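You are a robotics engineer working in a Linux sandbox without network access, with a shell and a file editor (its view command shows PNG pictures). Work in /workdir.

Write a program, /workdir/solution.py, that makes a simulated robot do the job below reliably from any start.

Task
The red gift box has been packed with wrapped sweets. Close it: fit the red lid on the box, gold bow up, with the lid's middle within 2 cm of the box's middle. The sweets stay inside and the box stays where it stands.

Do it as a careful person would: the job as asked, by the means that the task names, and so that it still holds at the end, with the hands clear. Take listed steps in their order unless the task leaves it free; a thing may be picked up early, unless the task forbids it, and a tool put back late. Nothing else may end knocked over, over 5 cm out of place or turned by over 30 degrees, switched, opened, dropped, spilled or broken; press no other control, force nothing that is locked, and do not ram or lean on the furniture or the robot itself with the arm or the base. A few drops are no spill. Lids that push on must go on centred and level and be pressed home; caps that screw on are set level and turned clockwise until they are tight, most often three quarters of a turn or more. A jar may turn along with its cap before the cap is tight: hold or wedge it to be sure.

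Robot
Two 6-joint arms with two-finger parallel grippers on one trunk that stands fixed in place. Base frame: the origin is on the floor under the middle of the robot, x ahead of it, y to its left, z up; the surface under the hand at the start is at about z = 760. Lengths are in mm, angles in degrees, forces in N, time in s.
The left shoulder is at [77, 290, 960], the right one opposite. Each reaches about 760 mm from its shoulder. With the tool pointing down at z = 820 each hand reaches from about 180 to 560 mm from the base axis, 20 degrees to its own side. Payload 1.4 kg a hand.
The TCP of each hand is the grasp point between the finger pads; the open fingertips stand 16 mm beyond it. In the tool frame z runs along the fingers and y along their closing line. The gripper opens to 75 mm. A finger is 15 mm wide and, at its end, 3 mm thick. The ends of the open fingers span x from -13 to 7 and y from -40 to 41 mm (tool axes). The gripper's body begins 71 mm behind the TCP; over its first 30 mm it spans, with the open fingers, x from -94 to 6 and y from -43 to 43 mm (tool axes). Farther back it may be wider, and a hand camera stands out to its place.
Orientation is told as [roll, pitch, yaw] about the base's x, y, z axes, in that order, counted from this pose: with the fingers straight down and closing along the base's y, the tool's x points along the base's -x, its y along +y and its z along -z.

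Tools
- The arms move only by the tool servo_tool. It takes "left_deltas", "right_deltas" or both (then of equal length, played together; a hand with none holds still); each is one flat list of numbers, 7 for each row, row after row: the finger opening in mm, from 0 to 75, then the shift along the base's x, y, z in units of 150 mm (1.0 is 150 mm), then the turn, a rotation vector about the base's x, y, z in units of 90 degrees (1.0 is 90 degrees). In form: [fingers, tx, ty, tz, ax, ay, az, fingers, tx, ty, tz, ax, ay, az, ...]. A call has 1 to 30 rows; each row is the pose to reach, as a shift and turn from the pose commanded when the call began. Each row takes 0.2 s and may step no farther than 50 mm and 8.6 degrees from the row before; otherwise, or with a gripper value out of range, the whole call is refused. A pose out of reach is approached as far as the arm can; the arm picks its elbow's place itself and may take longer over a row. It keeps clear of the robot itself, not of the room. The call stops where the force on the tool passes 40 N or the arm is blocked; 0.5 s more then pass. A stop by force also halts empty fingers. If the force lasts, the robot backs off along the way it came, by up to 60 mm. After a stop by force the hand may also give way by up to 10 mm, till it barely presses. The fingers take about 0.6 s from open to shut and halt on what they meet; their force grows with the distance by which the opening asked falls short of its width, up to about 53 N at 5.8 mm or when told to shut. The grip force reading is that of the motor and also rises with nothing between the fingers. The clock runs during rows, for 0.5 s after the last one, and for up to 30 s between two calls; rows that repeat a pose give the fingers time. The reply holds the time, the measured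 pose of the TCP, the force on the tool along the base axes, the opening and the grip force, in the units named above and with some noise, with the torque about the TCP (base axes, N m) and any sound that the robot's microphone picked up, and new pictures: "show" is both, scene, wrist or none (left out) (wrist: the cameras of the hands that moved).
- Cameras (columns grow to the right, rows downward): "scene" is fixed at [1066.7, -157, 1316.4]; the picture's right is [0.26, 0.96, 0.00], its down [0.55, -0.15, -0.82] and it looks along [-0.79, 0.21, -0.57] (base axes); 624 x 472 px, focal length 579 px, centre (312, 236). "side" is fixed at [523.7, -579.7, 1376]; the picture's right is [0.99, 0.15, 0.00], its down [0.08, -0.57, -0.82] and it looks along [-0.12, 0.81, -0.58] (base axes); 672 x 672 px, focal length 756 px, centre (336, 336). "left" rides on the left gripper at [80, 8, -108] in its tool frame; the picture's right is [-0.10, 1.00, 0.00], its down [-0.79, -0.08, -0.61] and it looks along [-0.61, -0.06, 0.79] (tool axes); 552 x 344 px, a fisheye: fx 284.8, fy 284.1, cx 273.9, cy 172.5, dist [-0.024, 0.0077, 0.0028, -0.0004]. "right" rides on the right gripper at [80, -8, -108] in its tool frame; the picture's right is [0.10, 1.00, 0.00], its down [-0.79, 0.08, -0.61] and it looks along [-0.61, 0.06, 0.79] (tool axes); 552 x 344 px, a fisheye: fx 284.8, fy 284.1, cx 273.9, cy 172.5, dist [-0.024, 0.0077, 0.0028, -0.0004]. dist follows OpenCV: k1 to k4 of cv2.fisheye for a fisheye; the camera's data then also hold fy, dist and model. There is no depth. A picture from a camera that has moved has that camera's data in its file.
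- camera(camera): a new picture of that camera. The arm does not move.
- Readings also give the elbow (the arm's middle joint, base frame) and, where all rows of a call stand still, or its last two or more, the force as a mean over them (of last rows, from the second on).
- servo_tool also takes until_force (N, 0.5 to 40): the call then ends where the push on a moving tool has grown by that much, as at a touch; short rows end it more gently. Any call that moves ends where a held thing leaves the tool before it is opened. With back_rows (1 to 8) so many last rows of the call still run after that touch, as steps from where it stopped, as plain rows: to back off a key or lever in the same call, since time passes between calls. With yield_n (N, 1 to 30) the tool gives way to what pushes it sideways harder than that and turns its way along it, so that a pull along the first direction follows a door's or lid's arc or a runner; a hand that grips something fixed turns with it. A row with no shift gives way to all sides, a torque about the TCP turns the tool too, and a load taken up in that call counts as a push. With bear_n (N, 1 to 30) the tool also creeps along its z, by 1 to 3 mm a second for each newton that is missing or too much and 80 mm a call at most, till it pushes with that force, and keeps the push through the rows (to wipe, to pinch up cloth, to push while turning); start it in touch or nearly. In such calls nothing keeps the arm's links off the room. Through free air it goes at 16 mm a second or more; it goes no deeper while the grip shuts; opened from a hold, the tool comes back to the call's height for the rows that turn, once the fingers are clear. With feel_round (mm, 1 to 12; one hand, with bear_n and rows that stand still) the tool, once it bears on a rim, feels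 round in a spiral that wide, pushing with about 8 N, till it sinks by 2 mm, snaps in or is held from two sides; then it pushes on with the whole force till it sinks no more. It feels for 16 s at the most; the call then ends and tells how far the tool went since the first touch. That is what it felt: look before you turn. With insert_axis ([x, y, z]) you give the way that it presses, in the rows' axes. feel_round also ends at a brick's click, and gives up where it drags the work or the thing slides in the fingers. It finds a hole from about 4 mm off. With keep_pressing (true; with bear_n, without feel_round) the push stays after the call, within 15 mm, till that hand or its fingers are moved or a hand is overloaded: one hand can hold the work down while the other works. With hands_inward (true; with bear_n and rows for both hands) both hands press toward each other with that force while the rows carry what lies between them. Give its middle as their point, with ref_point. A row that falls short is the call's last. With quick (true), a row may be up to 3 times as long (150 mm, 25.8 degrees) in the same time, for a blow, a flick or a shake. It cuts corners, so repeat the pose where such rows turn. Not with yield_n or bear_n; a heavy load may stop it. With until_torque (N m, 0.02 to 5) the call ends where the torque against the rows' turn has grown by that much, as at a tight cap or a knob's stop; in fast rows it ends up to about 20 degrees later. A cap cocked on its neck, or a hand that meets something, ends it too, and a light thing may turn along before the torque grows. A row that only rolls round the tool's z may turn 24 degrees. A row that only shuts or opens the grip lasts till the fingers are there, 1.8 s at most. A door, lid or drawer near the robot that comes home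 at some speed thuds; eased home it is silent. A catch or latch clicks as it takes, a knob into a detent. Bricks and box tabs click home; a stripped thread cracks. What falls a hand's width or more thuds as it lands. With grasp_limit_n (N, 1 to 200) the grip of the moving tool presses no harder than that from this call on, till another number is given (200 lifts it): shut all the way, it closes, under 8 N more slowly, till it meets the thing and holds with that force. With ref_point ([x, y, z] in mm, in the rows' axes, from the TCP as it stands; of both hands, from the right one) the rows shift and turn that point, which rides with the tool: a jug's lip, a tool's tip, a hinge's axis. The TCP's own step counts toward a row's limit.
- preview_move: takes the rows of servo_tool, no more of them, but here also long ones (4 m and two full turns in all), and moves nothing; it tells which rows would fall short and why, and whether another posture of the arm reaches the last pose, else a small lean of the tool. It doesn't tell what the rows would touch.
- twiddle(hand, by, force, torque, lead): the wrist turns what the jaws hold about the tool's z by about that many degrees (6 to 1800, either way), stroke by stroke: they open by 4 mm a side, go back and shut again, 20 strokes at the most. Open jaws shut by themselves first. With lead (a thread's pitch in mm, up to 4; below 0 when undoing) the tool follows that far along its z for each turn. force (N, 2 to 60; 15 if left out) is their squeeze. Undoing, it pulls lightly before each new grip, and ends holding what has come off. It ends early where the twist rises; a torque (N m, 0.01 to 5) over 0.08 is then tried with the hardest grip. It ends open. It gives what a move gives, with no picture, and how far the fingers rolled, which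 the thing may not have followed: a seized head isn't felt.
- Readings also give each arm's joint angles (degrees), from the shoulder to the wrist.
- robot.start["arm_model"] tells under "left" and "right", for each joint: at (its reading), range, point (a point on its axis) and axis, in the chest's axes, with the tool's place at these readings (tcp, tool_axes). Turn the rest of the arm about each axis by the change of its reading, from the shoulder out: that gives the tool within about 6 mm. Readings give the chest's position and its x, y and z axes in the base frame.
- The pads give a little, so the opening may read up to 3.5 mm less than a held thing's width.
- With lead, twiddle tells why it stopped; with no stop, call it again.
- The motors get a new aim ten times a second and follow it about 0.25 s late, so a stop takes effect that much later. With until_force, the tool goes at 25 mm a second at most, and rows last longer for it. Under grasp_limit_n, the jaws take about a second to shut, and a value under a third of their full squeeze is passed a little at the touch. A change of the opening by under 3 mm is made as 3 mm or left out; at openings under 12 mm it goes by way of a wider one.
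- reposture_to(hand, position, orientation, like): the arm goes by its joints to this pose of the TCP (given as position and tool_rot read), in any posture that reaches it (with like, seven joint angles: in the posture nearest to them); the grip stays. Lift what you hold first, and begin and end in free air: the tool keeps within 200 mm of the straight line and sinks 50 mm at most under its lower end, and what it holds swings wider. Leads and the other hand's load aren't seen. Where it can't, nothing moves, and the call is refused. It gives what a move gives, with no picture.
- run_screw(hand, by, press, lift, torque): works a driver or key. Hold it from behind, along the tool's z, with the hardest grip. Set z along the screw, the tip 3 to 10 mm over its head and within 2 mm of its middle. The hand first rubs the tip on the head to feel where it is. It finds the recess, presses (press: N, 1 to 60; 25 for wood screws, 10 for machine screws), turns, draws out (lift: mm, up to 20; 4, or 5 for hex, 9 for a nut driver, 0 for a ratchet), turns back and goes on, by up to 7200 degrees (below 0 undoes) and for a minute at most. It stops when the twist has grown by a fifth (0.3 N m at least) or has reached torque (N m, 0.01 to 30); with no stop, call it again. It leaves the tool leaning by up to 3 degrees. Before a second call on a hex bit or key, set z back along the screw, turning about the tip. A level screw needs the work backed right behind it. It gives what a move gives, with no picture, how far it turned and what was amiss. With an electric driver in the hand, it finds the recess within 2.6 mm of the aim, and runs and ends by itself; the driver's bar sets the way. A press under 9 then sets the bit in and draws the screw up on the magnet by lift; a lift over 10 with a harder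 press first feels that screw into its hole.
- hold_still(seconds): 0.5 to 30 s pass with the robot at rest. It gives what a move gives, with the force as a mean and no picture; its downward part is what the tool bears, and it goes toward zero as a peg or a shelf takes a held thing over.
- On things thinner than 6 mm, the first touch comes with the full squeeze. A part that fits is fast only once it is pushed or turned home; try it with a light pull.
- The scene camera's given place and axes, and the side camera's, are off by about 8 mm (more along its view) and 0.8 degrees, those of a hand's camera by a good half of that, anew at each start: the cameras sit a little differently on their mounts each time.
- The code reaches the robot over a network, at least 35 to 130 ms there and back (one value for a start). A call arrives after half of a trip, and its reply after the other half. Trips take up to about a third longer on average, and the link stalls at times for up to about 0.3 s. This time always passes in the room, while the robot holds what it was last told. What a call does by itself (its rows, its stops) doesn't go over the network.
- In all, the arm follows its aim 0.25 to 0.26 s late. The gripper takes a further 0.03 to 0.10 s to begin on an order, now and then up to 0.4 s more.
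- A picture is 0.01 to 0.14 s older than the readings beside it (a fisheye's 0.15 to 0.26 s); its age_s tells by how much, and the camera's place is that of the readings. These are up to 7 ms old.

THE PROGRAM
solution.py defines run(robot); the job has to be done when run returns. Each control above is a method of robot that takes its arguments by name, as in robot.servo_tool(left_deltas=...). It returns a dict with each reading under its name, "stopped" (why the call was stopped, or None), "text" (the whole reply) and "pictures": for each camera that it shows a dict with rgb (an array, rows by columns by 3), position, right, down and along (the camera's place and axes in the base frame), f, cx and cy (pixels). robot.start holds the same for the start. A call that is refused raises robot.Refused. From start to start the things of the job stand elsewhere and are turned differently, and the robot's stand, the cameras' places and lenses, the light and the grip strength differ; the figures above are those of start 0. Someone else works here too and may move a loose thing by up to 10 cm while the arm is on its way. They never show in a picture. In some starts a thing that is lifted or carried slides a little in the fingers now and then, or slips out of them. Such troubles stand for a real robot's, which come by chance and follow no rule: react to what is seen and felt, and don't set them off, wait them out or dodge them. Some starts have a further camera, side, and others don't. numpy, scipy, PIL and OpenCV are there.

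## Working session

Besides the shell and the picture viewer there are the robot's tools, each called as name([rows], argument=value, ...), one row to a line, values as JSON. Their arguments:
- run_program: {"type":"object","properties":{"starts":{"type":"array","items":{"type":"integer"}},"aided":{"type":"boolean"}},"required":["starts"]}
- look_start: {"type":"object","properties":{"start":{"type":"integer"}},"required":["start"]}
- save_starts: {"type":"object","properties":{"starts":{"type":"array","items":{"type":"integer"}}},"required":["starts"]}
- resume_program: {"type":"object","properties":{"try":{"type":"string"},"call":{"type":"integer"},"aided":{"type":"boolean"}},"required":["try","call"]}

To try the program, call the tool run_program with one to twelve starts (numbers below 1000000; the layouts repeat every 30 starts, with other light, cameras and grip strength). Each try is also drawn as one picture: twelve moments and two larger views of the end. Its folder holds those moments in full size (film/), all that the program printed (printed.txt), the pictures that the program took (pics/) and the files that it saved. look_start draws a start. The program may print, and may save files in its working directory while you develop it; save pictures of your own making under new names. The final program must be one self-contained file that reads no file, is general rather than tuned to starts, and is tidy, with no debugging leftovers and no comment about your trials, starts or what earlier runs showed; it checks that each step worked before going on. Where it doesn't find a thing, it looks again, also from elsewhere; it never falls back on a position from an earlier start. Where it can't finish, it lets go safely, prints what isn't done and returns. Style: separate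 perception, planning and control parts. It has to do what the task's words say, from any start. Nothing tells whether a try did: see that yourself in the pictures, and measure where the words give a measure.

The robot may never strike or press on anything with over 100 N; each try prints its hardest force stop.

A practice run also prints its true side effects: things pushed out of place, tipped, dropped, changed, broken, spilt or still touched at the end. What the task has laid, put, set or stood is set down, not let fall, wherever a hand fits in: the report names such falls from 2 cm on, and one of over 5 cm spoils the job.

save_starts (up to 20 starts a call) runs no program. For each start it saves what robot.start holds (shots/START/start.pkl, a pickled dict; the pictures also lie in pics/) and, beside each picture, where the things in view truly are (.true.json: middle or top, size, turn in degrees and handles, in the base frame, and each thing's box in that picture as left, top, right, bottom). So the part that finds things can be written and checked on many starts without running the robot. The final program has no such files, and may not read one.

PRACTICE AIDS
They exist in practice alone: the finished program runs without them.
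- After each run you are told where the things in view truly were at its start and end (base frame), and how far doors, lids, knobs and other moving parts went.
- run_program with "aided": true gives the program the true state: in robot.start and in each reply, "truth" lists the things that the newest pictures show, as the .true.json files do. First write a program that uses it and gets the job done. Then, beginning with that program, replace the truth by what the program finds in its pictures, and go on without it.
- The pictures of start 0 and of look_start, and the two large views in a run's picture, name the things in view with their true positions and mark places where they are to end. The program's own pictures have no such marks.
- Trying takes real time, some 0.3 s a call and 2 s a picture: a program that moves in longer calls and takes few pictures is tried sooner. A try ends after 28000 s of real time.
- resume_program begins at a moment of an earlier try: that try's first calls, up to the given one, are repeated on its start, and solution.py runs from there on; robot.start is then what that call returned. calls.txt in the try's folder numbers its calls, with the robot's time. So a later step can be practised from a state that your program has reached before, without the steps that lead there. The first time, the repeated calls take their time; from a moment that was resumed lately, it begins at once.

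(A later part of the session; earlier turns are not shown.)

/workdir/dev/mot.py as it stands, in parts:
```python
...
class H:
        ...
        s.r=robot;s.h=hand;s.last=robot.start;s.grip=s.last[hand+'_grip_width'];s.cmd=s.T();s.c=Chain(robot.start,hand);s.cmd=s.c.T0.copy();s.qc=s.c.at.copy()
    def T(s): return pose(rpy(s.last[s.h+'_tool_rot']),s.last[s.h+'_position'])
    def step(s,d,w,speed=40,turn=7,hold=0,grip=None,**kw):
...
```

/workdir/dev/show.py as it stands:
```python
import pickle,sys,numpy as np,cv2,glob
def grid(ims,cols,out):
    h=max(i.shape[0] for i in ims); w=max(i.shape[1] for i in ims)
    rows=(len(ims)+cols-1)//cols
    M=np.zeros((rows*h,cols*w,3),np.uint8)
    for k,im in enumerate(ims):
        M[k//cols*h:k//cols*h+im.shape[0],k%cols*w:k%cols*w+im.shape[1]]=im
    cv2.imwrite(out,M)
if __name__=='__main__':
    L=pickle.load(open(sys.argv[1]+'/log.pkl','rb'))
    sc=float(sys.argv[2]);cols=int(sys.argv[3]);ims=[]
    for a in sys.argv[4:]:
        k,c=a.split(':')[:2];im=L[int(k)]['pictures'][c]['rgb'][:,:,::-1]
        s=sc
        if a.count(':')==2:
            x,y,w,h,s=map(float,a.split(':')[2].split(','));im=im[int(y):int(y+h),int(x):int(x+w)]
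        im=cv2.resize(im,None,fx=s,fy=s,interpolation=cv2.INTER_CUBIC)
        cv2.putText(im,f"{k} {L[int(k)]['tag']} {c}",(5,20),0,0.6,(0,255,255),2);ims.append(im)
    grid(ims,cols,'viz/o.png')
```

```bash
cd /workdir; head -40 runs/004_start0/printed.txt | cut -c1-220; python3 dev/show.py runs/004_start0 1 3 0:left 1:left 2:left 1:side:400,300,272,230,2 2:side:400,300,272,230,2 3:left
```

```text
left t 2.2 d [290.  -40.1 -71. ] w [-13.3 -38.1 -36.3] pos [598.5, 83.7, 900.9] lag [-1.4 -1.9  2.8] [0.1 0.  0.2] F [-2.4, 1.3, 0.2] g 45.0 0.0 None
      dqc [-11.5  32.4 -27.4 -43.1 -12.1 -45.1] q-qc [ 0.3 -0.2 -0.4  0.6  0.4  0.3] q [ 19.6  47.2  62.2  32.2  78.5 -14.2]
left t 3.9 d [ 21.4 -13.5 -63.8] w [-0.1 -0.  -0.2] pos [618.5, 74.3, 837.2] lag [-2.9  2.2  2.9] [0.2 0.  0.2] F [-4.2, 1.6, 0.9] g 45.0 0.1 None
      dqc [ 0.6 10.3 -4.2 -6.3  0.2  0.4] q-qc [ 0.  -1.   1.2  0.   0.2  0.1] q [ 19.9  56.6  59.7  25.3  78.5 -14.1]
pre [('box lid', [606.0, -13.0, 786.0], 144.0, 0), ('gift box', [440.0, 0.0, 791.0], -90.0, 0)]
left t 5.4 d [  1.4  -4.1 -30.1] w [-0.1 -0.   0. ] pos [625.4, 70.2, 814.8] lag [ 2.6  2.2 10.6] [-0.  -0.9  0.1] F [-4.8, 1.8, 2.8] g 45.0 0.1 None
      dqc [ 0.3  3.   1.3 -4.4  0.2  0.4] q-qc [-0.2 -1.  -0.1  0.4  0.2 -0.3] q [ 20.   59.6  59.7  21.2  78.6 -14.1]
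at [('box lid', [606.0, -13.0, 786.0], 144.0, 0), ('gift box', [440.0, 0.0, 791.0], -90.0, 0)]
left t 7.6 d [0. 0. 0.] w [0. 0. 0.] pos [624.6, 70.3, 810.3] lag [1.8 2.3 6.1] [-0.  -0.9  0.1] F [0.6, 1.3, 1.3] g 0.0 41.0 None
      dqc [ 0.  0. -0.  0.  0.  0.] q-qc [-0.2 -1.   0.6 -0.5  0.2 -0.3] q [ 20.   59.7  60.4  20.3  78.6 -14.1]
shut [('box lid', [606.0, -13.0, 786.0], 144.0, 0), ('gift box', [440.0, 0.0, 791.0], -90.0, 0)]
left t 9.3 d [ 0.  0. 40.] w [0. 0. 0.] pos [620.6, 71.6, 829.0] lag [ -2.2   3.6 -15.2] [0.7 1.2 0. ] F [-2.2, 0.4, -2.0] g 0.0 40.7 None
      dqc [-0.  -2.9 -3.7  6.7 -0.   0. ] q-qc [-0.2  1.4  0.2 -0.2 -0.  -0.3] q [ 20.   59.1  56.2  27.3  78.4 -14.1]
lift [('box lid', [606.0, -13.0, 786.0], 144.0, 0), ('gift box', [440.0, 0.0, 791.0], -90.0, 0)]
left t 11.4 d [ 0.  0. 55.] w [0. 0. 0.] pos [623.1, 70.2, 888.7] lag [  0.3   2.2 -10.5] [ 0.4  0.6 -0. ] F [9.9, -3.0, -1.1] g 0.0 40.7 None
      dqc [ 0.  -1.5 -9.8 11.2  0.  -0. ] q-qc [-0.2  0.9  0.3 -0.4  0.1 -0.2] q [ 20.   57.2  46.5  38.4  78.5 -14. ]
right t 14.5 d [ 90.2 -47.9 -28.8] w [ 15.9 -21.5  73.4] pos [399.9, -169.5, 943.2] lag [-0.4  0.8  3. ] [-0.2 -0.3 -0.2] F [-3.1, -1.4, -0.9] g 75.0 0.1 None
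      dqc [-14.2  -2.3   9.2 -20.4 -20.6 -86.4] q-qc [ 0.3 -0.4 -0.1  0.2  0.3  0.4] q [ 17.1  12.7  98.7  54.4  69.3 -55.2]
left t 16.9 d [-188.2  -70.2    5.4] w [ 0.  -0.7 38.2] pos [436.4, -2.0, 898.0] lag [ 1.8  0.2 -6.7] [ 0.2  0.5 -0.3] F [5.4, -5.1, -1.1] g 0.0 40.9 None
      dqc [ 25.1 -28.1  45.6  -9.9  39.3  51.2] q-qc [-0.3  0.9 -0.1 -0.5 -0.5 -0.5] q [ 45.   29.1  91.7  28.3 117.2  36.9]
over [('box lid', [606.0, -13.0, 786.0], 144.0, 0), ('gift box', [440.0, 0.0, 791.0], -90.0, 0)]
left t 18.2 d [ 0.  0. -5.] w [0. 0. 0.] pos [435.6, -1.7, 896.4] lag [ 1.   0.5 -3.3] [ 0.2  0.6 -0.4] F [3.3, -2.8, 1.0] g 0.0 40.6 None
      dqc [ 0.   0.3  0.7 -1.  -0.   0. ] q-qc [-0.3  0.7 -0.5  0.2 -0.5 -0.5] q [ 45.   29.2  92.   28.  117.2  36.9]
left t 19.1 d [ 0.  0. -5.] w [0. 0. 0.] pos [434.7, -1.2, 892.7] lag [ 0.1  1.  -2. ] [ 0.2  0.6 -0.4] F [1.1, -0.6, 0.0] g 0.0 40.2 None
      dqc [ 0.   0.3  0.7 -1.   0.   0. ] q-qc [-0.2  0.4 -0.4  0.4 -0.5 -0.4] q [ 45.1  29.2  92.8  27.2 117.2  37. ]
left t 19.9 d [2. 0. 0.] w [0. 0. 0.] pos [435.4, -1.0, 892.8] lag [-1.2  1.2 -1.9] [ 0.2  0.5 -0.3] F [0.2, 0.1, 0.5] g 0.0 40.7 None
      dqc [-0.2  0.3 -0.4  0.1 -0.1 -0.2] q-qc [-0.1  0.1  0.1  0.2 -0.4 -0.2] q [ 45.   29.2  92.8  27.1 117.2  37. ]
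left t 20.7 d [2. 0. 0.] w [0. 0. 0.] pos [435.8, -0.5, 892.7] lag [-2.8  1.7 -2. ] [ 0.2  0.5 -0.2] F [-1.4, 1.9, -0.9] g 0.0 40.7 None
      dqc [-0.2  0.3 -0.4  0.1 -0.1 -0.2] q-qc [ 0.  -0.2  0.5  0.2 -0.3 -0. ] q [ 44.9  29.2  92.8  27.1 117.2  37. ]
left t 21.5 d [2. 0. 0.] w [0. 0. 0.] pos [437.0, -0.5, 893.4] lag [-3.6  1.7 -1.3] [ 0.2  0.5 -0.1] F [-3.2, 2.7, -0.8] g 0.0 40.7 None
      dqc [-0.2  0.3 -0.4  0.1 -0.1 -0.2] q-qc [ 0.1 -0.5  0.7  0.1 -0.2  0. ] q [ 44.8  29.2  92.6  27.1 117.2  36.9]
left t 22.3 d [-2.  0.  0.] w [0. 0. 0.] pos [436.7, -0.9, 893.4] lag [-1.9  1.3 -1.3] [ 0.1  0.4 -0.2] F [-0.8, 1.0, -1.0] g 0.0 40.9 None
      dqc [ 0.2 -0.3  0.4 -0.1  0.1  0.2] q-qc [ 0.  -0.2  0.3  0.2 -0.3 -0. ] q [ 44.9  29.2  92.6  27.1 117.2  37. ]
left t 23.3 d [-2.  0.  0.] w [0. 0. 0.] pos [435.6, -1.7, 893.6] lag [-1.   0.5 -1.1] [ 0.1  0.4 -0.3] F [-0.5, -0.8, -0.4] g 0.0 40.9 None
      dqc [ 0.2 -0.3  0.4 -0.1  0.1  0.2] q-qc [-0.1  0.1 -0.1  0.2 -0.4 -0.2] q [ 45.   29.2  92.6  27.1 117.2  37. ]
left t 24.1 d [-2.  0.  0.] w [0. 0. 0.] pos [435.1, -1.6, 892.6] lag [ 0.5  0.6 -2.1] [ 0.2  0.5 -0.3] F [2.8, -2.5, 0.9] g 0.0 40.7 None
      dqc [ 0.2 -0.3  0.4 -0.1  0.1  0.2] q-qc [-0.2  0.4 -0.4  0.3 -0.5 -0.4] q [ 45.1  29.2  92.8  27.1 117.2  37. ]
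left t 24.9 d [0. 2. 0.] w [0. 0. 0.] pos [434.5, 0.7, 890.4] lag [-0.1  0.9 -4.3] [ 0.4  0.7 -0.2] F [3.7, -4.8, -0.2] g 0.0 41.0 None
      dqc [-0.2 -0.3  0.5 -0.3 -0.1 -0.2] q-qc [-0.2  0.6 -0.3  0.2 -0.4 -0.2] q [ 44.9  29.1  93.3  26.8 117.2  37. ]
left t 25.8 d [0. 2. 0.] w [0. 0. 0.] pos [434.1, 2.0, 889.0] lag [-0.5  0.2 -5.7] [ 0.5  0.8 -0.2] F [4.4, -3.7, 0.1] g 0.0 41.1 None
```

View /workdir/viz/o.png

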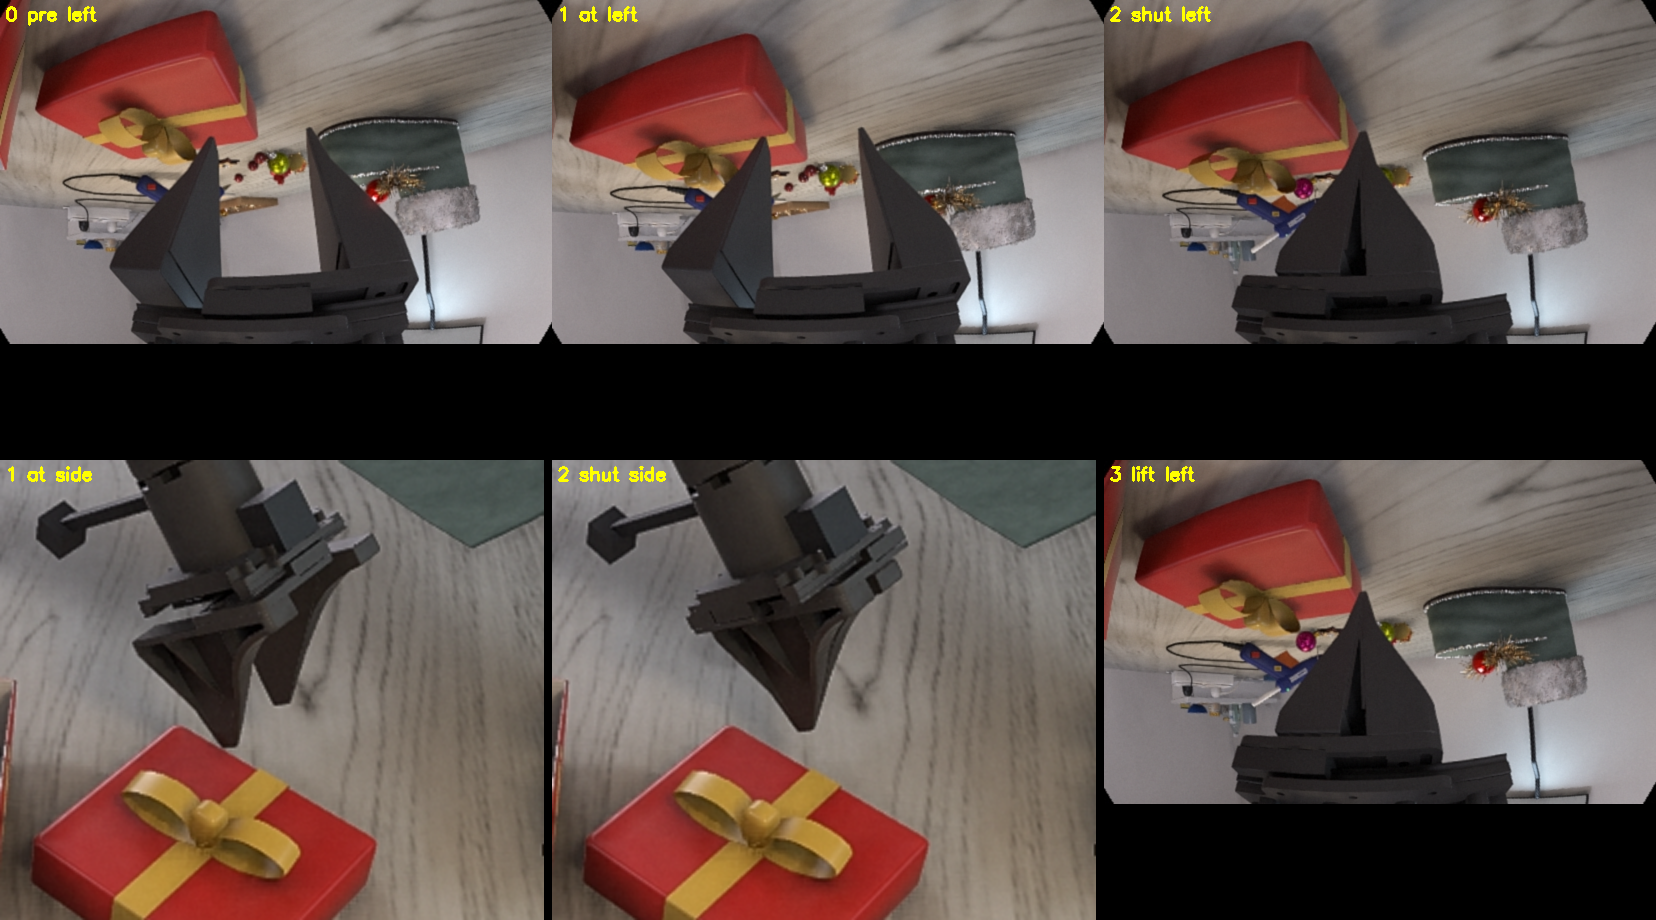

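```bash
cd /workdir; cat > dev/p0_head.py <<'E'
import cv2
import numpy as np
from scipy.spatial.transform import Rotation

TABLE_Z = 760.0
LID_HALF, LID_HEIGHT, LID_ROUND = 64.5, 28.0, 3.0
BOX_HALF, BOX_HEIGHT, BOX_WALL = 60.5, 62.0, 1.5
RIBBON_HALF = 8.5
BOW_HALF_LENGTH, BOW_HALF_WIDTH, BOW_HEIGHT = 46.0, 8.0, 24.0

X, Y, Z = np.eye(3)
FINGERS_DOWN = np.diag([-1.0, 1.0, -1.0])


def unit(v):
    return v / np.maximum(np.linalg.norm(v, axis=-1, keepdims=True), 1e-9)


def dot(a, b):
    return np.sum(a * b, axis=-1)


def turn(degrees):
    """Rotation matrix (or matrices) of a rotation vector in degrees."""
    return Rotation.from_rotvec(degrees, degrees=True).as_matrix()


def pose(position=(0, 0, 0), rotation=np.eye(3)):
    result = np.eye(4)
    result[:3, :3], result[:3, 3] = rotation, position
    return result


def place(frame, points):
    return points @ frame[:3, :3].T + frame[:3, 3]


def offset(goal, origin):
    """Shift (mm) and turn (degrees), in base axes, that take origin to goal."""
    spin = Rotation.from_matrix(goal[:3, :3] @ origin[:3, :3].T).as_rotvec(degrees=True)
    return np.r_[goal[:3, 3] - origin[:3, 3], spin]


def moved(frame, step):
    """The frame shifted by step[:3] and turned about its own origin by step[3:]."""
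    step = np.r_[step, np.zeros(6 - len(step))]
    return pose(frame[:3, 3] + step[:3], turn(step[3:]) @ frame[:3, :3])


def heading(frame):
    return np.degrees(np.arctan2(frame[1, 0], frame[0, 0]))


def slope(frame):
    return np.degrees(np.arccos(np.clip(frame[2, 2], -1, 1)))


E
cat > dev/p1_see.py <<'E'
# ---------------------------------------------------------------- perception

RED, GOLD, PLAIN, AROUND = range(4)        # what a patch of a shape should look like
OUTLINE, PAINTED, RIM = range(3)           # kinds of edge
SIDES = [(X, Y), (Y, -X), (-X, -Y), (-Y, X)]   # outward normal and direction of each wall


class Shape:
    """A square, ribboned thing as sample points. Its origin is the middle of its foot."""

    def __init__(self, half, height, rounding, is_open):
        self.half, self.height, self.rounding = half, height, rounding
        self.blocks = [(np.array([-half, -half, 0]), np.array([half, half, height]))]
        edges, patches = [], []
        along = np.linspace(-half + 6, half - 6, 22)
        along = along[np.abs(along) > RIBBON_HALF + 2]
        up = np.arange(rounding + 3, height - rounding - 2, 4.0)
        for out, run in SIDES:
            wall, ribboned = half * out, abs(out[1]) > 0
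            edges += [(wall + s * run, run, out, -Z, OUTLINE) for s in along]
            edges += [(wall + s * run + height * Z, run, out, Z, RIM if is_open else OUTLINE) for s in along]
            edges += [(wall + half * run + z * Z, Z, out, run, OUTLINE) for z in up]
            for s in np.array([-0.85, -0.45, 0.45, 0.85]) * half:
                patches += [(wall + s * run + z * height * Z, out, out, RED) for z in (0.25, 0.75)]
                patches += [(wall + s * run + 5 * (out - Z), out, -Z, AROUND)]
                if is_open:
                    patches += [(wall + s * run + z * height * Z, -out, -out, PLAIN) for z in (0.7, 0.9)]
                    patches += [(wall + s * run + height * Z + 5 * (Z - out), out, out, PLAIN)]
                else:
                    patches += [(wall + s * run + height * Z + 5 * (out + Z), out, Z, AROUND)]
                    patches += [(wall - 8 * out + s * run + height * Z, Z, Z, RED)]
            for z in (0.25, 0.75):
                patches += [(wall + half * run + z * height * Z + 5 * (out + run), out, run, AROUND)]
                patches += [(wall + z * height * Z, out, out, GOLD if ribboned else RED)]
            if ribboned:
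                edges += [(wall + k * RIBBON_HALF * run + z * Z, Z, out, -k * run, PAINTED)
                          for z in up for k in (-1, 1)]
        if not is_open:
            top, bow = height * Z, np.array([BOW_HALF_LENGTH, BOW_HALF_WIDTH, 0])
            self.blocks.append((top - bow, top + bow + BOW_HEIGHT * Z))
            edges += [(top + k * RIBBON_HALF * X + s * Y, Y, Z, -k * X, PAINTED) for s in along for k in (-1, 1)]
            patches += [(top + s * Y, Z, Z, GOLD) for s in (-55, -40, -25, 25, 40, 55)]
            patches += [(top + s * X + 0.75 * BOW_HEIGHT * Z, Z, Z, GOLD) for s in (-35, -22, 0, 22, 35)]
            patches += [(top + 30 * (out + run), Z, Z, RED) for out, run in SIDES]
        self.edges = [np.array(column) for column in zip(*edges)]
        self.patches = [np.array(column) for column in zip(*patches)]

    def hides(self, frame, points, eye, margin):
        """Which of the points the shape, grown by margin, hides from the eye."""
        local = np.linalg.inv(frame)
        start = place(local, points)
        ray = place(local, eye) - start
        ray = np.where(np.abs(ray) < 1e-6, 1e-6, ray)
        hidden = np.zeros(len(points), bool)
        for (low, high), grow in zip(self.blocks, (margin, 1.5)):
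            a, b = (low - grow - start) / ray, (high + grow - start) / ray
            hidden |= np.maximum(np.minimum(a, b).max(1), 0) < np.minimum(np.maximum(a, b).min(1), 1)
        return hidden


LID = Shape(LID_HALF, LID_HEIGHT, LID_ROUND, is_open=False)
BOX = Shape(BOX_HALF, BOX_HEIGHT, 0.0, is_open=True)


class Estimate:
    """A pose to be fitted, tied to its prior by sigma (mm and degrees, in base axes)."""

    def __init__(self, prior, sigma):
        self.prior, self.pose, self.sigma = prior, prior, np.array(sigma, float)


class Thing(Estimate):
    def __init__(self, shape, prior, sigma):
        super().__init__(prior, sigma)
        self.shape = shape
        self.support = {}       # per camera: (edge points that fit, edge points in view)


class View(Estimate):
    """One picture, with the place of its camera as an estimate."""

    def __init__(self, name, picture, sigma):
        axes = np.column_stack([picture[key] for key in ("right", "down", "along")])
        self.told = pose(picture["position"], Rotation.from_matrix(axes).as_matrix())
        super().__init__(self.told, sigma)
        self.name, self.picture = name, picture
        rgb = cv2.GaussianBlur(picture["rgb"].astype(np.float32), (0, 0), 0.6)
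        r, g, b = rgb.transpose(2, 0, 1)
        self.size = np.array(r.shape[::-1])
        self.contrast = r - g
        self.redness = (r - g) / (r + g + 10)
        red = np.clip((self.redness - 0.22) / 0.12, 0, 1)
        gold = np.clip(((g - b) / (g + b + 10) - 0.17) / 0.1, 0, 1) * (1 - red)
        self.looks = np.stack([red, gold, 1 - red - gold, 1 - red])

    def project(self, points):
        """Pixels of points in the base frame; those behind the camera fall outside the picture."""
        p = self.picture
        local = (points - self.pose[:3, 3]) @ self.pose[:3, :3]
        flat = local[..., :2] / np.maximum(local[..., 2:], 1e-3)
        if p.get("model") == "fisheye":
            radius = np.maximum(np.linalg.norm(flat, axis=-1, keepdims=True), 1e-9)
            angle = np.arctan(radius)
            flat = flat / radius * angle * np.polyval(np.r_[p["dist"][::-1], 1], angle ** 2)
        return flat * [p["f"], p.get("fy", p["f"])] + [p["cx"] + PIX, p["cy"] + PIX]

    def contains(self, pixels, border=0):
        return np.all((pixels >= border) & (pixels <= self.size - 1 - border), axis=-1)

    def likeness(self, shape, positions, rotations, front=None):
        """For many poses at once, from 0 to 1: how well the colours match the shape there."""
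        points, first, second, kinds = shape.patches
        eyes = np.einsum("hi,hij->hj", self.pose[:3, 3] - positions, rotations)
        faces = [eyes @ normals.T > dot(points, normals) for normals in (first, second)]
        seen = np.where(kinds == AROUND, faces[0] != faces[1], faces[0])
        world = points @ rotations.transpose(0, 2, 1) + positions[:, None]
        pixels = self.project(world)
        inside = self.contains(pixels)
        if front is not None:
            hidden = front.shape.hides(front.pose, world.reshape(-1, 3), self.pose[:3, 3], 1.0)
            inside &= ~hidden.reshape(inside.shape)
        u, v = np.clip(np.rint(pixels), 0, self.size - 1).astype(int).transpose(2, 0, 1)
        match = np.where(inside, self.looks[kinds, v, u], 0.6) * seen
        weights = np.where(kinds == GOLD, 1.5, 1.0)
        return match @ weights / np.maximum(seen @ weights, 1)

    def edge_points(self, thing, others):
        """Visible edge points of a thing: places, tangents, ways out of the red, and which are thin lines."""
        shape, eye = thing.shape, self.pose[:3, 3]
        points, tangents, first, second, kinds = shape.edges
        sight = unit(place(np.linalg.inv(thing.pose), eye) - points)
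        facing, facing_too = dot(first, sight), dot(second, sight)
        across = unit(np.cross(tangents, sight))
        across *= np.sign(dot(across, np.where((kinds == OUTLINE)[:, None], first + second, second)))[:, None]
        outline = (kinds == OUTLINE) & ((facing > 0) != (facing_too > 0))
        near_rim, far_rim = (kinds == RIM) & (facing > 0.12), (kinds == RIM) & (facing < 0)
        painted = (kinds == PAINTED) & (facing > 0.2)
        points = (points + outline[:, None] * shape.rounding * (across - first - second)
                  - (near_rim + 0.5 * far_rim)[:, None] * BOX_WALL * first)
        world = place(thing.pose, points)
        keep = (outline | painted | near_rim | far_rim) & self.contains(self.project(world), 4)
        keep &= ~shape.hides(thing.pose, world, eye, -5.0)
        for other in others:
            keep &= ~other.shape.hides(other.pose, world, eye, 1.5)
        axes = thing.pose[:3, :3].T
        self.dbg_idx = np.nonzero(keep)[0]
        return world[keep], tangents[keep] @ axes, across[keep] @ axes, far_rim[keep]

    def find_edges(self, thing, others, reach):
        """Looks across each edge point for the true edge, up to reach pixels away.

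        Gives the points, the gradient of their pixel across the edge, how far off the edge is,
        and whether one was found."""
        points, tangents, outward, thin = self.edge_points(thing, others)
        if not len(points):
            return points, points, np.zeros(0), np.zeros(0, bool)
        pixels = self.project(points)
        slopes = np.stack([self.project(points + 0.1 * axis) - pixels for axis in (X, Y, Z)], -1) / 0.1
        run = unit(np.einsum("nij,nj->ni", slopes, tangents))
        normal = run[:, ::-1] * [1, -1]
        gradient = np.einsum("ni,nij->nj", normal, slopes)
        sign = np.sign(dot(gradient, outward))[:, None]
        normal, gradient = normal * sign, gradient * sign

        steps = np.arange(-reach - 2, reach + 2.1, 0.5)
        grid = (pixels[:, None, None] + steps[:, None] * normal[:, None, None]
                + np.array([-1, 0, 1])[:, None, None] * run[:, None, None]).astype(np.float32)
        contrast, redness = (cv2.remap(image, grid.reshape(len(points), -1, 2), None, cv2.INTER_CUBIC,
                                       borderMode=cv2.BORDER_REPLICATE).reshape(grid.shape[:3]).mean(1)
                             for image in (self.contrast, self.redness))
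        step = contrast[:, 2:-6] - contrast[:, 6:-2]
        step *= (redness[:, :-8] > 0.22) & (redness[:, 8:] < 0.7 * redness[:, :-8])
        line = contrast[:, 4:-4] - 0.5 * (contrast[:, :-8] + contrast[:, 8:])
        line *= np.abs(contrast[:, :-8] - contrast[:, 8:]) < line
        strength = np.where(thin[:, None], 2 * line, step)
        steps = steps[4:-4]
        best = np.argmax(strength * (1 - 0.4 * (steps / reach) ** 2), axis=1)
        rows = np.arange(len(points))
        window = np.abs(steps - steps[best, None]) <= 1.5
        peak = np.where(window, strength, 0).max(1)
        mass = np.maximum(strength - 0.5 * peak[:, None], 0) * window
        distance = mass @ steps / np.maximum(mass.sum(1), 1e-6)
        self.dbg = (pixels, normal)
        return points, gradient, distance, (peak > 12) & (np.abs(steps[best]) < reach)


def fit(things, views, reaches=(8, 6, 4, 4, 3, 3, 3)):
    """Adjusts the poses of things and cameras together until the shapes' edges lie on the pictures' edges."""
    unknowns = things + views
    for reach in reaches:
        rows, misses = [], []
        for i, thing in enumerate(things):
            for j, view in enumerate(views, len(things)):
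                others = [other for other in things if other is not thing]
                points, gradient, distance, found = view.find_edges(thing, others, reach)
                thing.support[view.name] = (int(np.sum(found & (np.abs(distance) < 1))), len(points))
                row = np.zeros((len(points), len(unknowns), 6))
                for k, sign in ((i, 1), (j, -1)):
                    arm = np.radians(points - unknowns[k].pose[:3, 3])
                    row[:, k] = sign * np.c_[gradient, np.cross(arm, gradient)]
                rows.append(row[found].reshape(-1, 6 * len(unknowns)))
                misses.append(distance[found])
        rows, misses = np.vstack(rows), np.concatenate(misses)
        stiffness = np.concatenate([u.sigma for u in unknowns]) ** -2
        pull = np.concatenate([offset(u.prior, u.pose) for u in unknowns])
        change = np.zeros(len(pull))
        for scale in np.geomspace(reach / 2, max(0.5, reach / 6), 4):
            weighted = rows.T / (1 + ((misses - rows @ change) / scale) ** 2)
            change = np.linalg.solve(weighted @ rows + np.diag(stiffness), weighted @ misses + stiffness * pull)
        for unknown, step in zip(unknowns, change.reshape(-1, 6)):
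            unknown.pose = moved(unknown.pose, step)


def search(shape, views, positions, rotations, spread, front=None):
    """The likeliest few poses of a shape, refined from the given guesses by random steps of this spread."""
    random = np.random.default_rng(0)

    def rate(positions, rotations):
        parts = np.array_split(np.arange(len(positions)), len(positions) // 2000 + 1)
        return np.concatenate([np.mean([view.likeness(shape, positions[k], rotations[k], front)
                                        for view in views], axis=0) for k in parts])

    scores = rate(positions, rotations)
    for count, shrink in ((60, 1.0), (30, 0.7), (15, 0.5), (8, 0.35), (8, 0.2), (4, 0.1)):
        best = np.argsort(-scores)[:count]
        steps = random.normal(size=(len(best), 60, 6)) * np.multiply(spread, shrink)
        steps[:, 0] = 0
        positions = (positions[best, None] + steps[..., :3]).reshape(-1, 3)
        rotations = turn(steps.reshape(-1, 6)[:, 3:]) @ np.repeat(rotations[best], 60, axis=0)
        scores = rate(positions, rotations)
        best = scores.reshape(-1, 60).argmax(1) + 60 * np.arange(len(best))
        positions, rotations, scores = positions[best], rotations[best], scores[best]
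    return [(scores[k], pose(positions[k], rotations[k])) for k in np.argsort(-scores)]


def search_table(shape, view, front=None):
    """The likeliest poses of a shape that stands flat anywhere on the table."""
    spots = np.mgrid[200:950:12, -500:500:12, TABLE_Z:TABLE_Z + 1].reshape(3, -1).T
    pixels = view.project(spots + 0.5 * shape.height * Z)
    spots, pixels = spots[view.contains(pixels)], pixels[view.contains(pixels)].astype(int)
    red_nearby = cv2.blur(view.looks[RED], (61, 61))[pixels[:, 1], pixels[:, 0]]
    spots = spots[np.argsort(-red_nearby)[:900]]
    rotations = turn(np.arange(0, 180, 12)[:, None] * Z)
    return search(shape, [view], np.repeat(spots, len(rotations), axis=0), np.tile(rotations, (len(spots), 1, 1)),
                  (6, 6, 0, 0, 0, 6), front)


PIX = -0.5
E
cat > dev/util.py <<'E'
import pickle,json,glob,time,sys
sys.path.insert(0,'/workdir/dev')
from show import grid
def load(parts=('p0_head','p1_see'),**over):
    ns={}
    for p in parts:
        exec(compile(open(f'/workdir/dev/{p}.py').read(),p,'exec'),ns)
        ns.update(over)
    return ns
def truth(i):
    th={}
    for f in glob.glob(f'/workdir/shots/{i}/pics/*.true.json'):
        for t in json.load(open(f))['things']: th.setdefault(t['name'],t)
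    return th['box lid'],th['gift box']
def draw(view,things,sc=3,pad=15,reach=3):
    import cv2,numpy as np
    im=cv2.resize(view.picture['rgb'][:,:,::-1],None,fx=sc,fy=sc,interpolation=cv2.INTER_CUBIC)
    allp=[]
    for t in things:
        pts,g,d,f=view.find_edges(t,[o for o in things if o is not t],reach)
        if not len(pts): continue
        px=view.project(pts);allp.append(px)
        for p,dd,ff in zip(px,d,f):
            q=tuple(np.round(((p+.5)*sc-.5)*16).astype(int))
            cv2.circle(im,q,20,(255,0,0) if not ff else (0,255,0) if abs(dd)<.5 else (0,255,255) if abs(dd)<1 else (255,0,255),-1,cv2.LINE_AA,4)
    if allp and pad is not None:
        a=np.vstack(allp);lo=np.maximum(a.min(0)-pad,0).astype(int)*sc;hi=(a.max(0)+pad).astype(int)*sc
        im=im[lo[1]:hi[1],lo[0]:hi[0]].copy()
    return im
E
cat > dev/t1.py <<'E'
from util import *
globals().update(load())
FLAT=(100,100,.3,.1,.1,30)
ims=[]
for i in range(40):
    s=pickle.load(open(f'shots/{i}/start.pkl','rb'));l,b=truth(i)
    t0=time.process_time()
    v=View('scene',s['pictures']['scene'],(6,6,6,.6,.6,.6))
    sl,L=search_table(LID,v)[0]; lid=Thing(LID,L,FLAT)
    sb,B=search_table(BOX,v,lid)[0]; box=Thing(BOX,B,FLAT)
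    fit([lid,box],[v])
    print(i,'%.2f %.2f'%(sl,sb),np.round(lid.pose[:2,3]-l['centre'][:2],1),round((heading(lid.pose)-l['yaw']+90)%180-90,1),np.round(box.pose[:2,3]-b['centre'][:2],1),round((heading(box.pose)-b['yaw']+90)%180-90,1),lid.support,box.support,np.round(offset(v.pose,v.told),1),'%.1fs'%(time.process_time()-t0))
    if i in(0,2,12): ims.append(draw(v,[lid,box]))
grid(ims,3,'viz/o.png')
E
python3 dev/t1.py
```

```text
0 1.00 0.96 [5.3 8.2] -0.5 [ 3.9 11.3] -1.5 {'scene': (91, 115)} {'scene': (132, 150)} [ 0.1  0.1  4.5 -1.5  0.7 -0. ] 2.2s
1 1.00 0.98 [ 6.  -8.4] 0.4 [ 5.3 -9.1] 0.4 {'scene': (109, 122)} {'scene': (146, 150)} [ -0.2   0.1 -10.8  -1.   -0.9  -0. ] 2.0s
2 1.00 0.96 [-16.8  -7.3] 0.7 [-18.   -9.3] 0.3 {'scene': (76, 119)} {'scene': (134, 168)} [ 0.1  0.1  7.3 -1.1  0.6 -0. ] 2.0s
3 0.97 1.00 [-0.9 -1.9] -0.0 [-1.1 -2.6] 0.2 {'scene': (120, 124)} {'scene': (138, 150)} [-0.1 -0.  -7.2 -0.1 -0.2  0. ] 2.0s
4 1.00 1.00 [ 6.  -1.2] -0.6 [ 5.3 -1.5] 0.0 {'scene': (108, 116)} {'scene': (145, 150)} [ 0.   0.1  1.3 -0.8  0.4 -0. ] 2.0s
5 0.93 0.98 [-7.7 -7.4] 0.6 [-6.8 -8.6] 0.3 {'scene': (87, 118)} {'scene': (142, 150)} [ 0.  -0.   0.5 -0.4  0.1  0. ] 2.0s
6 0.99 0.97 [9.8 0.8] 0.6 [11.  -0.4] 0.8 {'scene': (76, 112)} {'scene': (142, 168)} [-0.1 -0.1 -5.2  0.5 -1.   0. ] 2.0s
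7 0.98 0.98 [ 3.3 -9.6] 1.5 [  3.1 -12.5] 1.1 {'scene': (88, 112)} {'scene': (111, 168)} [-0.  -0.   4.3  0.1 -0.2  0. ] 2.0s
8 1.00 0.96 [-3.2  3. ] -0.2 [-3.1  3.1] 0.1 {'scene': (116, 116)} {'scene': (138, 150)} [-0.  -0.  -0.2 -0.2 -0.2  0. ] 2.1s
9 0.95 1.00 [-9.  -2.9] -0.0 [-10.4  -1.8] -0.2 {'scene': (104, 122)} {'scene': (142, 150)} [ 0.  -0.1  5.4  0.   0.1  0. ] 2.1s
10 0.92 0.99 [-2.9  5.6] -0.3 [-2.   6.5] 0.2 {'scene': (77, 118)} {'scene': (128, 150)} [ 0.  -0.   4.3 -0.1 -0.3  0. ] 2.0s
11 1.00 1.00 [-3.1  9.6] -0.7 [-4.  10.5] -0.4 {'scene': (80, 116)} {'scene': (160, 168)} [-0.1 -0.1 -2.9  0.3 -0.4 -0. ] 2.1s
12 0.94 0.95 [-9.1  5. ] 0.5 [-9.5  4.5] 0.5 {'scene': (96, 116)} {'scene': (126, 164)} [-0.  -0.   3.2  0.3  0.1  0. ] 2.1s
13 1.00 0.98 [ -0.5 -24.3] 1.1 [ -1.2 -26.1] 0.4 {'scene': (110, 124)} {'scene': (130, 150)} [-0.   0.1 -1.3 -0.8 -0.4 -0. ] 2.0s
14 0.97 0.98 [-8.1 -4.9] 0.1 [-8.  -5.7] 0.5 {'scene': (96, 110)} {'scene': (152, 168)} [ 0.1  0.   4.  -0.   0.4  0. ] 2.0s
15 1.00 0.95 [-13.4   4. ] 0.2 [-14.    1.5] 0.4 {'scene': (95, 116)} {'scene': (112, 150)} [ 0.2  0.1 14.6 -1.   1.  -0. ] 1.9s
16 1.00 1.00 [0.4 2.4] 0.1 [-0.4  3.2] -0.5 {'scene': (98, 117)} {'scene': (146, 168)} [ 0.  -0.   2.   0.1  0.2  0. ] 2.0s
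17 0.96 0.98 [-5.7  1.6] 0.6 [-6.2  0.9] 0.5 {'scene': (96, 122)} {'scene': (152, 168)} [-0.1 -0.1 -7.7  0.6 -0.4  0. ] 2.0s
18 1.00 0.99 [11.3  3.3] -1.4 [7.7 6.9] -1.2 {'scene': (89, 122)} {'scene': (144, 168)} [-0.   0.1  3.9 -0.4 -0.5 -0. ] 2.2s
19 0.95 0.98 [9.  9.1] 0.1 [10.1  9.2] 0.4 {'scene': (88, 105)} {'scene': (125, 168)} [ 0.   0.   0.6 -0.3 -0.  -0. ] 2.1s
20 1.00 1.00 [ -9.2 -10.1] 0.5 [-10.5  -9.6] -0.2 {'scene': (103, 124)} {'scene': (129, 150)} [ 0.1  0.1 11.3 -0.9  0.4 -0. ] 2.2s
21 1.00 1.00 [  3.  -15.6] -0.5 [  0.6 -13. ] -0.7 {'scene': (97, 118)} {'scene': (137, 150)} [-0.   0.   3.  -0.  -0.1 -0. ] 2.1s
22 0.90 1.00 [11.6 -1.2] 2.0 [13.2 -4.8] 1.3 {'scene': (67, 73)} {'scene': (147, 168)} [-0.  -0.   1.6  0.2  0.3  0. ] 2.1s
23 1.00 1.00 [  1.  -11.6] 0.1 [  1.5 -12.4] 0.5 {'scene': (115, 116)} {'scene': (122, 150)} [-0.   0.   2.4 -0.3 -0.3  0. ] 2.2s
24 0.96 0.95 [1.6 3.9] 0.7 [2.5 3. ] 0.7 {'scene': (75, 105)} {'scene': (139, 161)} [-0.2 -0.1  0.2  0.3 -0.9 -0. ] 2.2s
25 0.99 1.00 [-5.  -0.1] -0.6 [-5.5 -0.4] -0.1 {'scene': (93, 115)} {'scene': (146, 150)} [-0.1  0.  -7.7 -0.5 -0.6  0. ] 2.4s
26 0.96 0.99 [-3.1 10.2] -0.1 [-3.3 12.3] -0.2 {'scene': (75, 100)} {'scene': (133, 168)} [-0.1 -0.1 -0.1  0.4 -0.4  0. ] 2.2s
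27 0.99 1.00 [5.2 2. ] -0.2 [4.8 2.5] -0.6 {'scene': (106, 124)} {'scene': (114, 138)} [ 0.1  0.   6.2 -0.1  1.3  0. ] 2.2s
28 0.99 0.94 [-2.3 -2.9] 0.1 [-2.6 -3. ] 0.4 {'scene': (115, 116)} {'scene': (124, 161)} [ 0.  -0.   5.6  0.1  0.2  0. ] 2.1s
29 1.00 1.00 [ 8.9 -8.7] -0.4 [ 8.2 -7.5] -0.2 {'scene': (106, 118)} {'scene': (130, 150)} [-0.  0. -5. -0. -0. -0.] 2.2s
30 0.98 0.97 [ 0.7 -0.6] -0.1 [-0.2  0. ] 0.1 {'scene': (89, 113)} {'scene': (138, 168)} [-0.1 -0.1 -1.   0.2 -0.4  0. ] 2.2s
31 1.00 1.00 [1.9 0.3] 0.7 [ 2.1 -1.8] 0.5 {'scene': (83, 118)} {'scene': (155, 168)} [-0.  -0.2 -6.7  1.1 -0.   0. ] 2.1s
32 0.91 0.99 [-0.8 -2.4] 0.8 [-0.5 -4.6] 0.9 {'scene': (69, 89)} {'scene': (156, 168)} [-0.  -0.   1.8 -0.  -0.  -0. ] 2.2s
33 0.98 0.99 [-7.1  4. ] -0.1 [-8.2  3.8] 0.6 {'scene': (123, 124)} {'scene': (134, 168)} [-0.  -0.1  2.6  0.3 -0.2  0. ] 2.4s
34 0.98 1.00 [1.4 2. ] 0.1 [1.8 1.4] 0.3 {'scene': (89, 100)} {'scene': (144, 168)} [-0.1 -0.  -2.2 -0.1 -0.2 -0. ] 2.2s
35 1.00 0.96 [-4.   1.1] -0.6 [-7.1  3.4] -1.3 {'scene': (77, 115)} {'scene': (110, 150)} [-0.   0.1  5.7 -1.2 -0.4 -0. ] 2.2s
36 1.00 0.95 [-12.   -3.3] 0.2 [-12.9  -5. ] 0.4 {'scene': (102, 124)} {'scene': (139, 168)} [-0.1 -0.1 -6.5  1.1  0.1  0. ] 2.1s
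37 0.98 0.96 [-4.9  9.5] -1.3 [-5.4 10.9] -0.7 {'scene': (78, 112)} {'scene': (126, 168)} [-0.   0.   8.5  0.2 -0.5 -0. ] 2.2s
38 0.92 1.00 [21.2 10.9] -0.6 [21.2 12.9] -0.1 {'scene': (94, 117)} {'scene': (151, 168)} [-0.1 -0.  -4.2  0.3 -0.7  0. ] 2.2s
39 0.95 0.98 [10.7 -3.8] -0.3 [ 9.4 -3.7] 0.0 {'scene': (109, 122)} {'scene': (145, 150)} [-0.1  0.1 -4.7 -0.8 -0.4 -0. ] 2.1s
```

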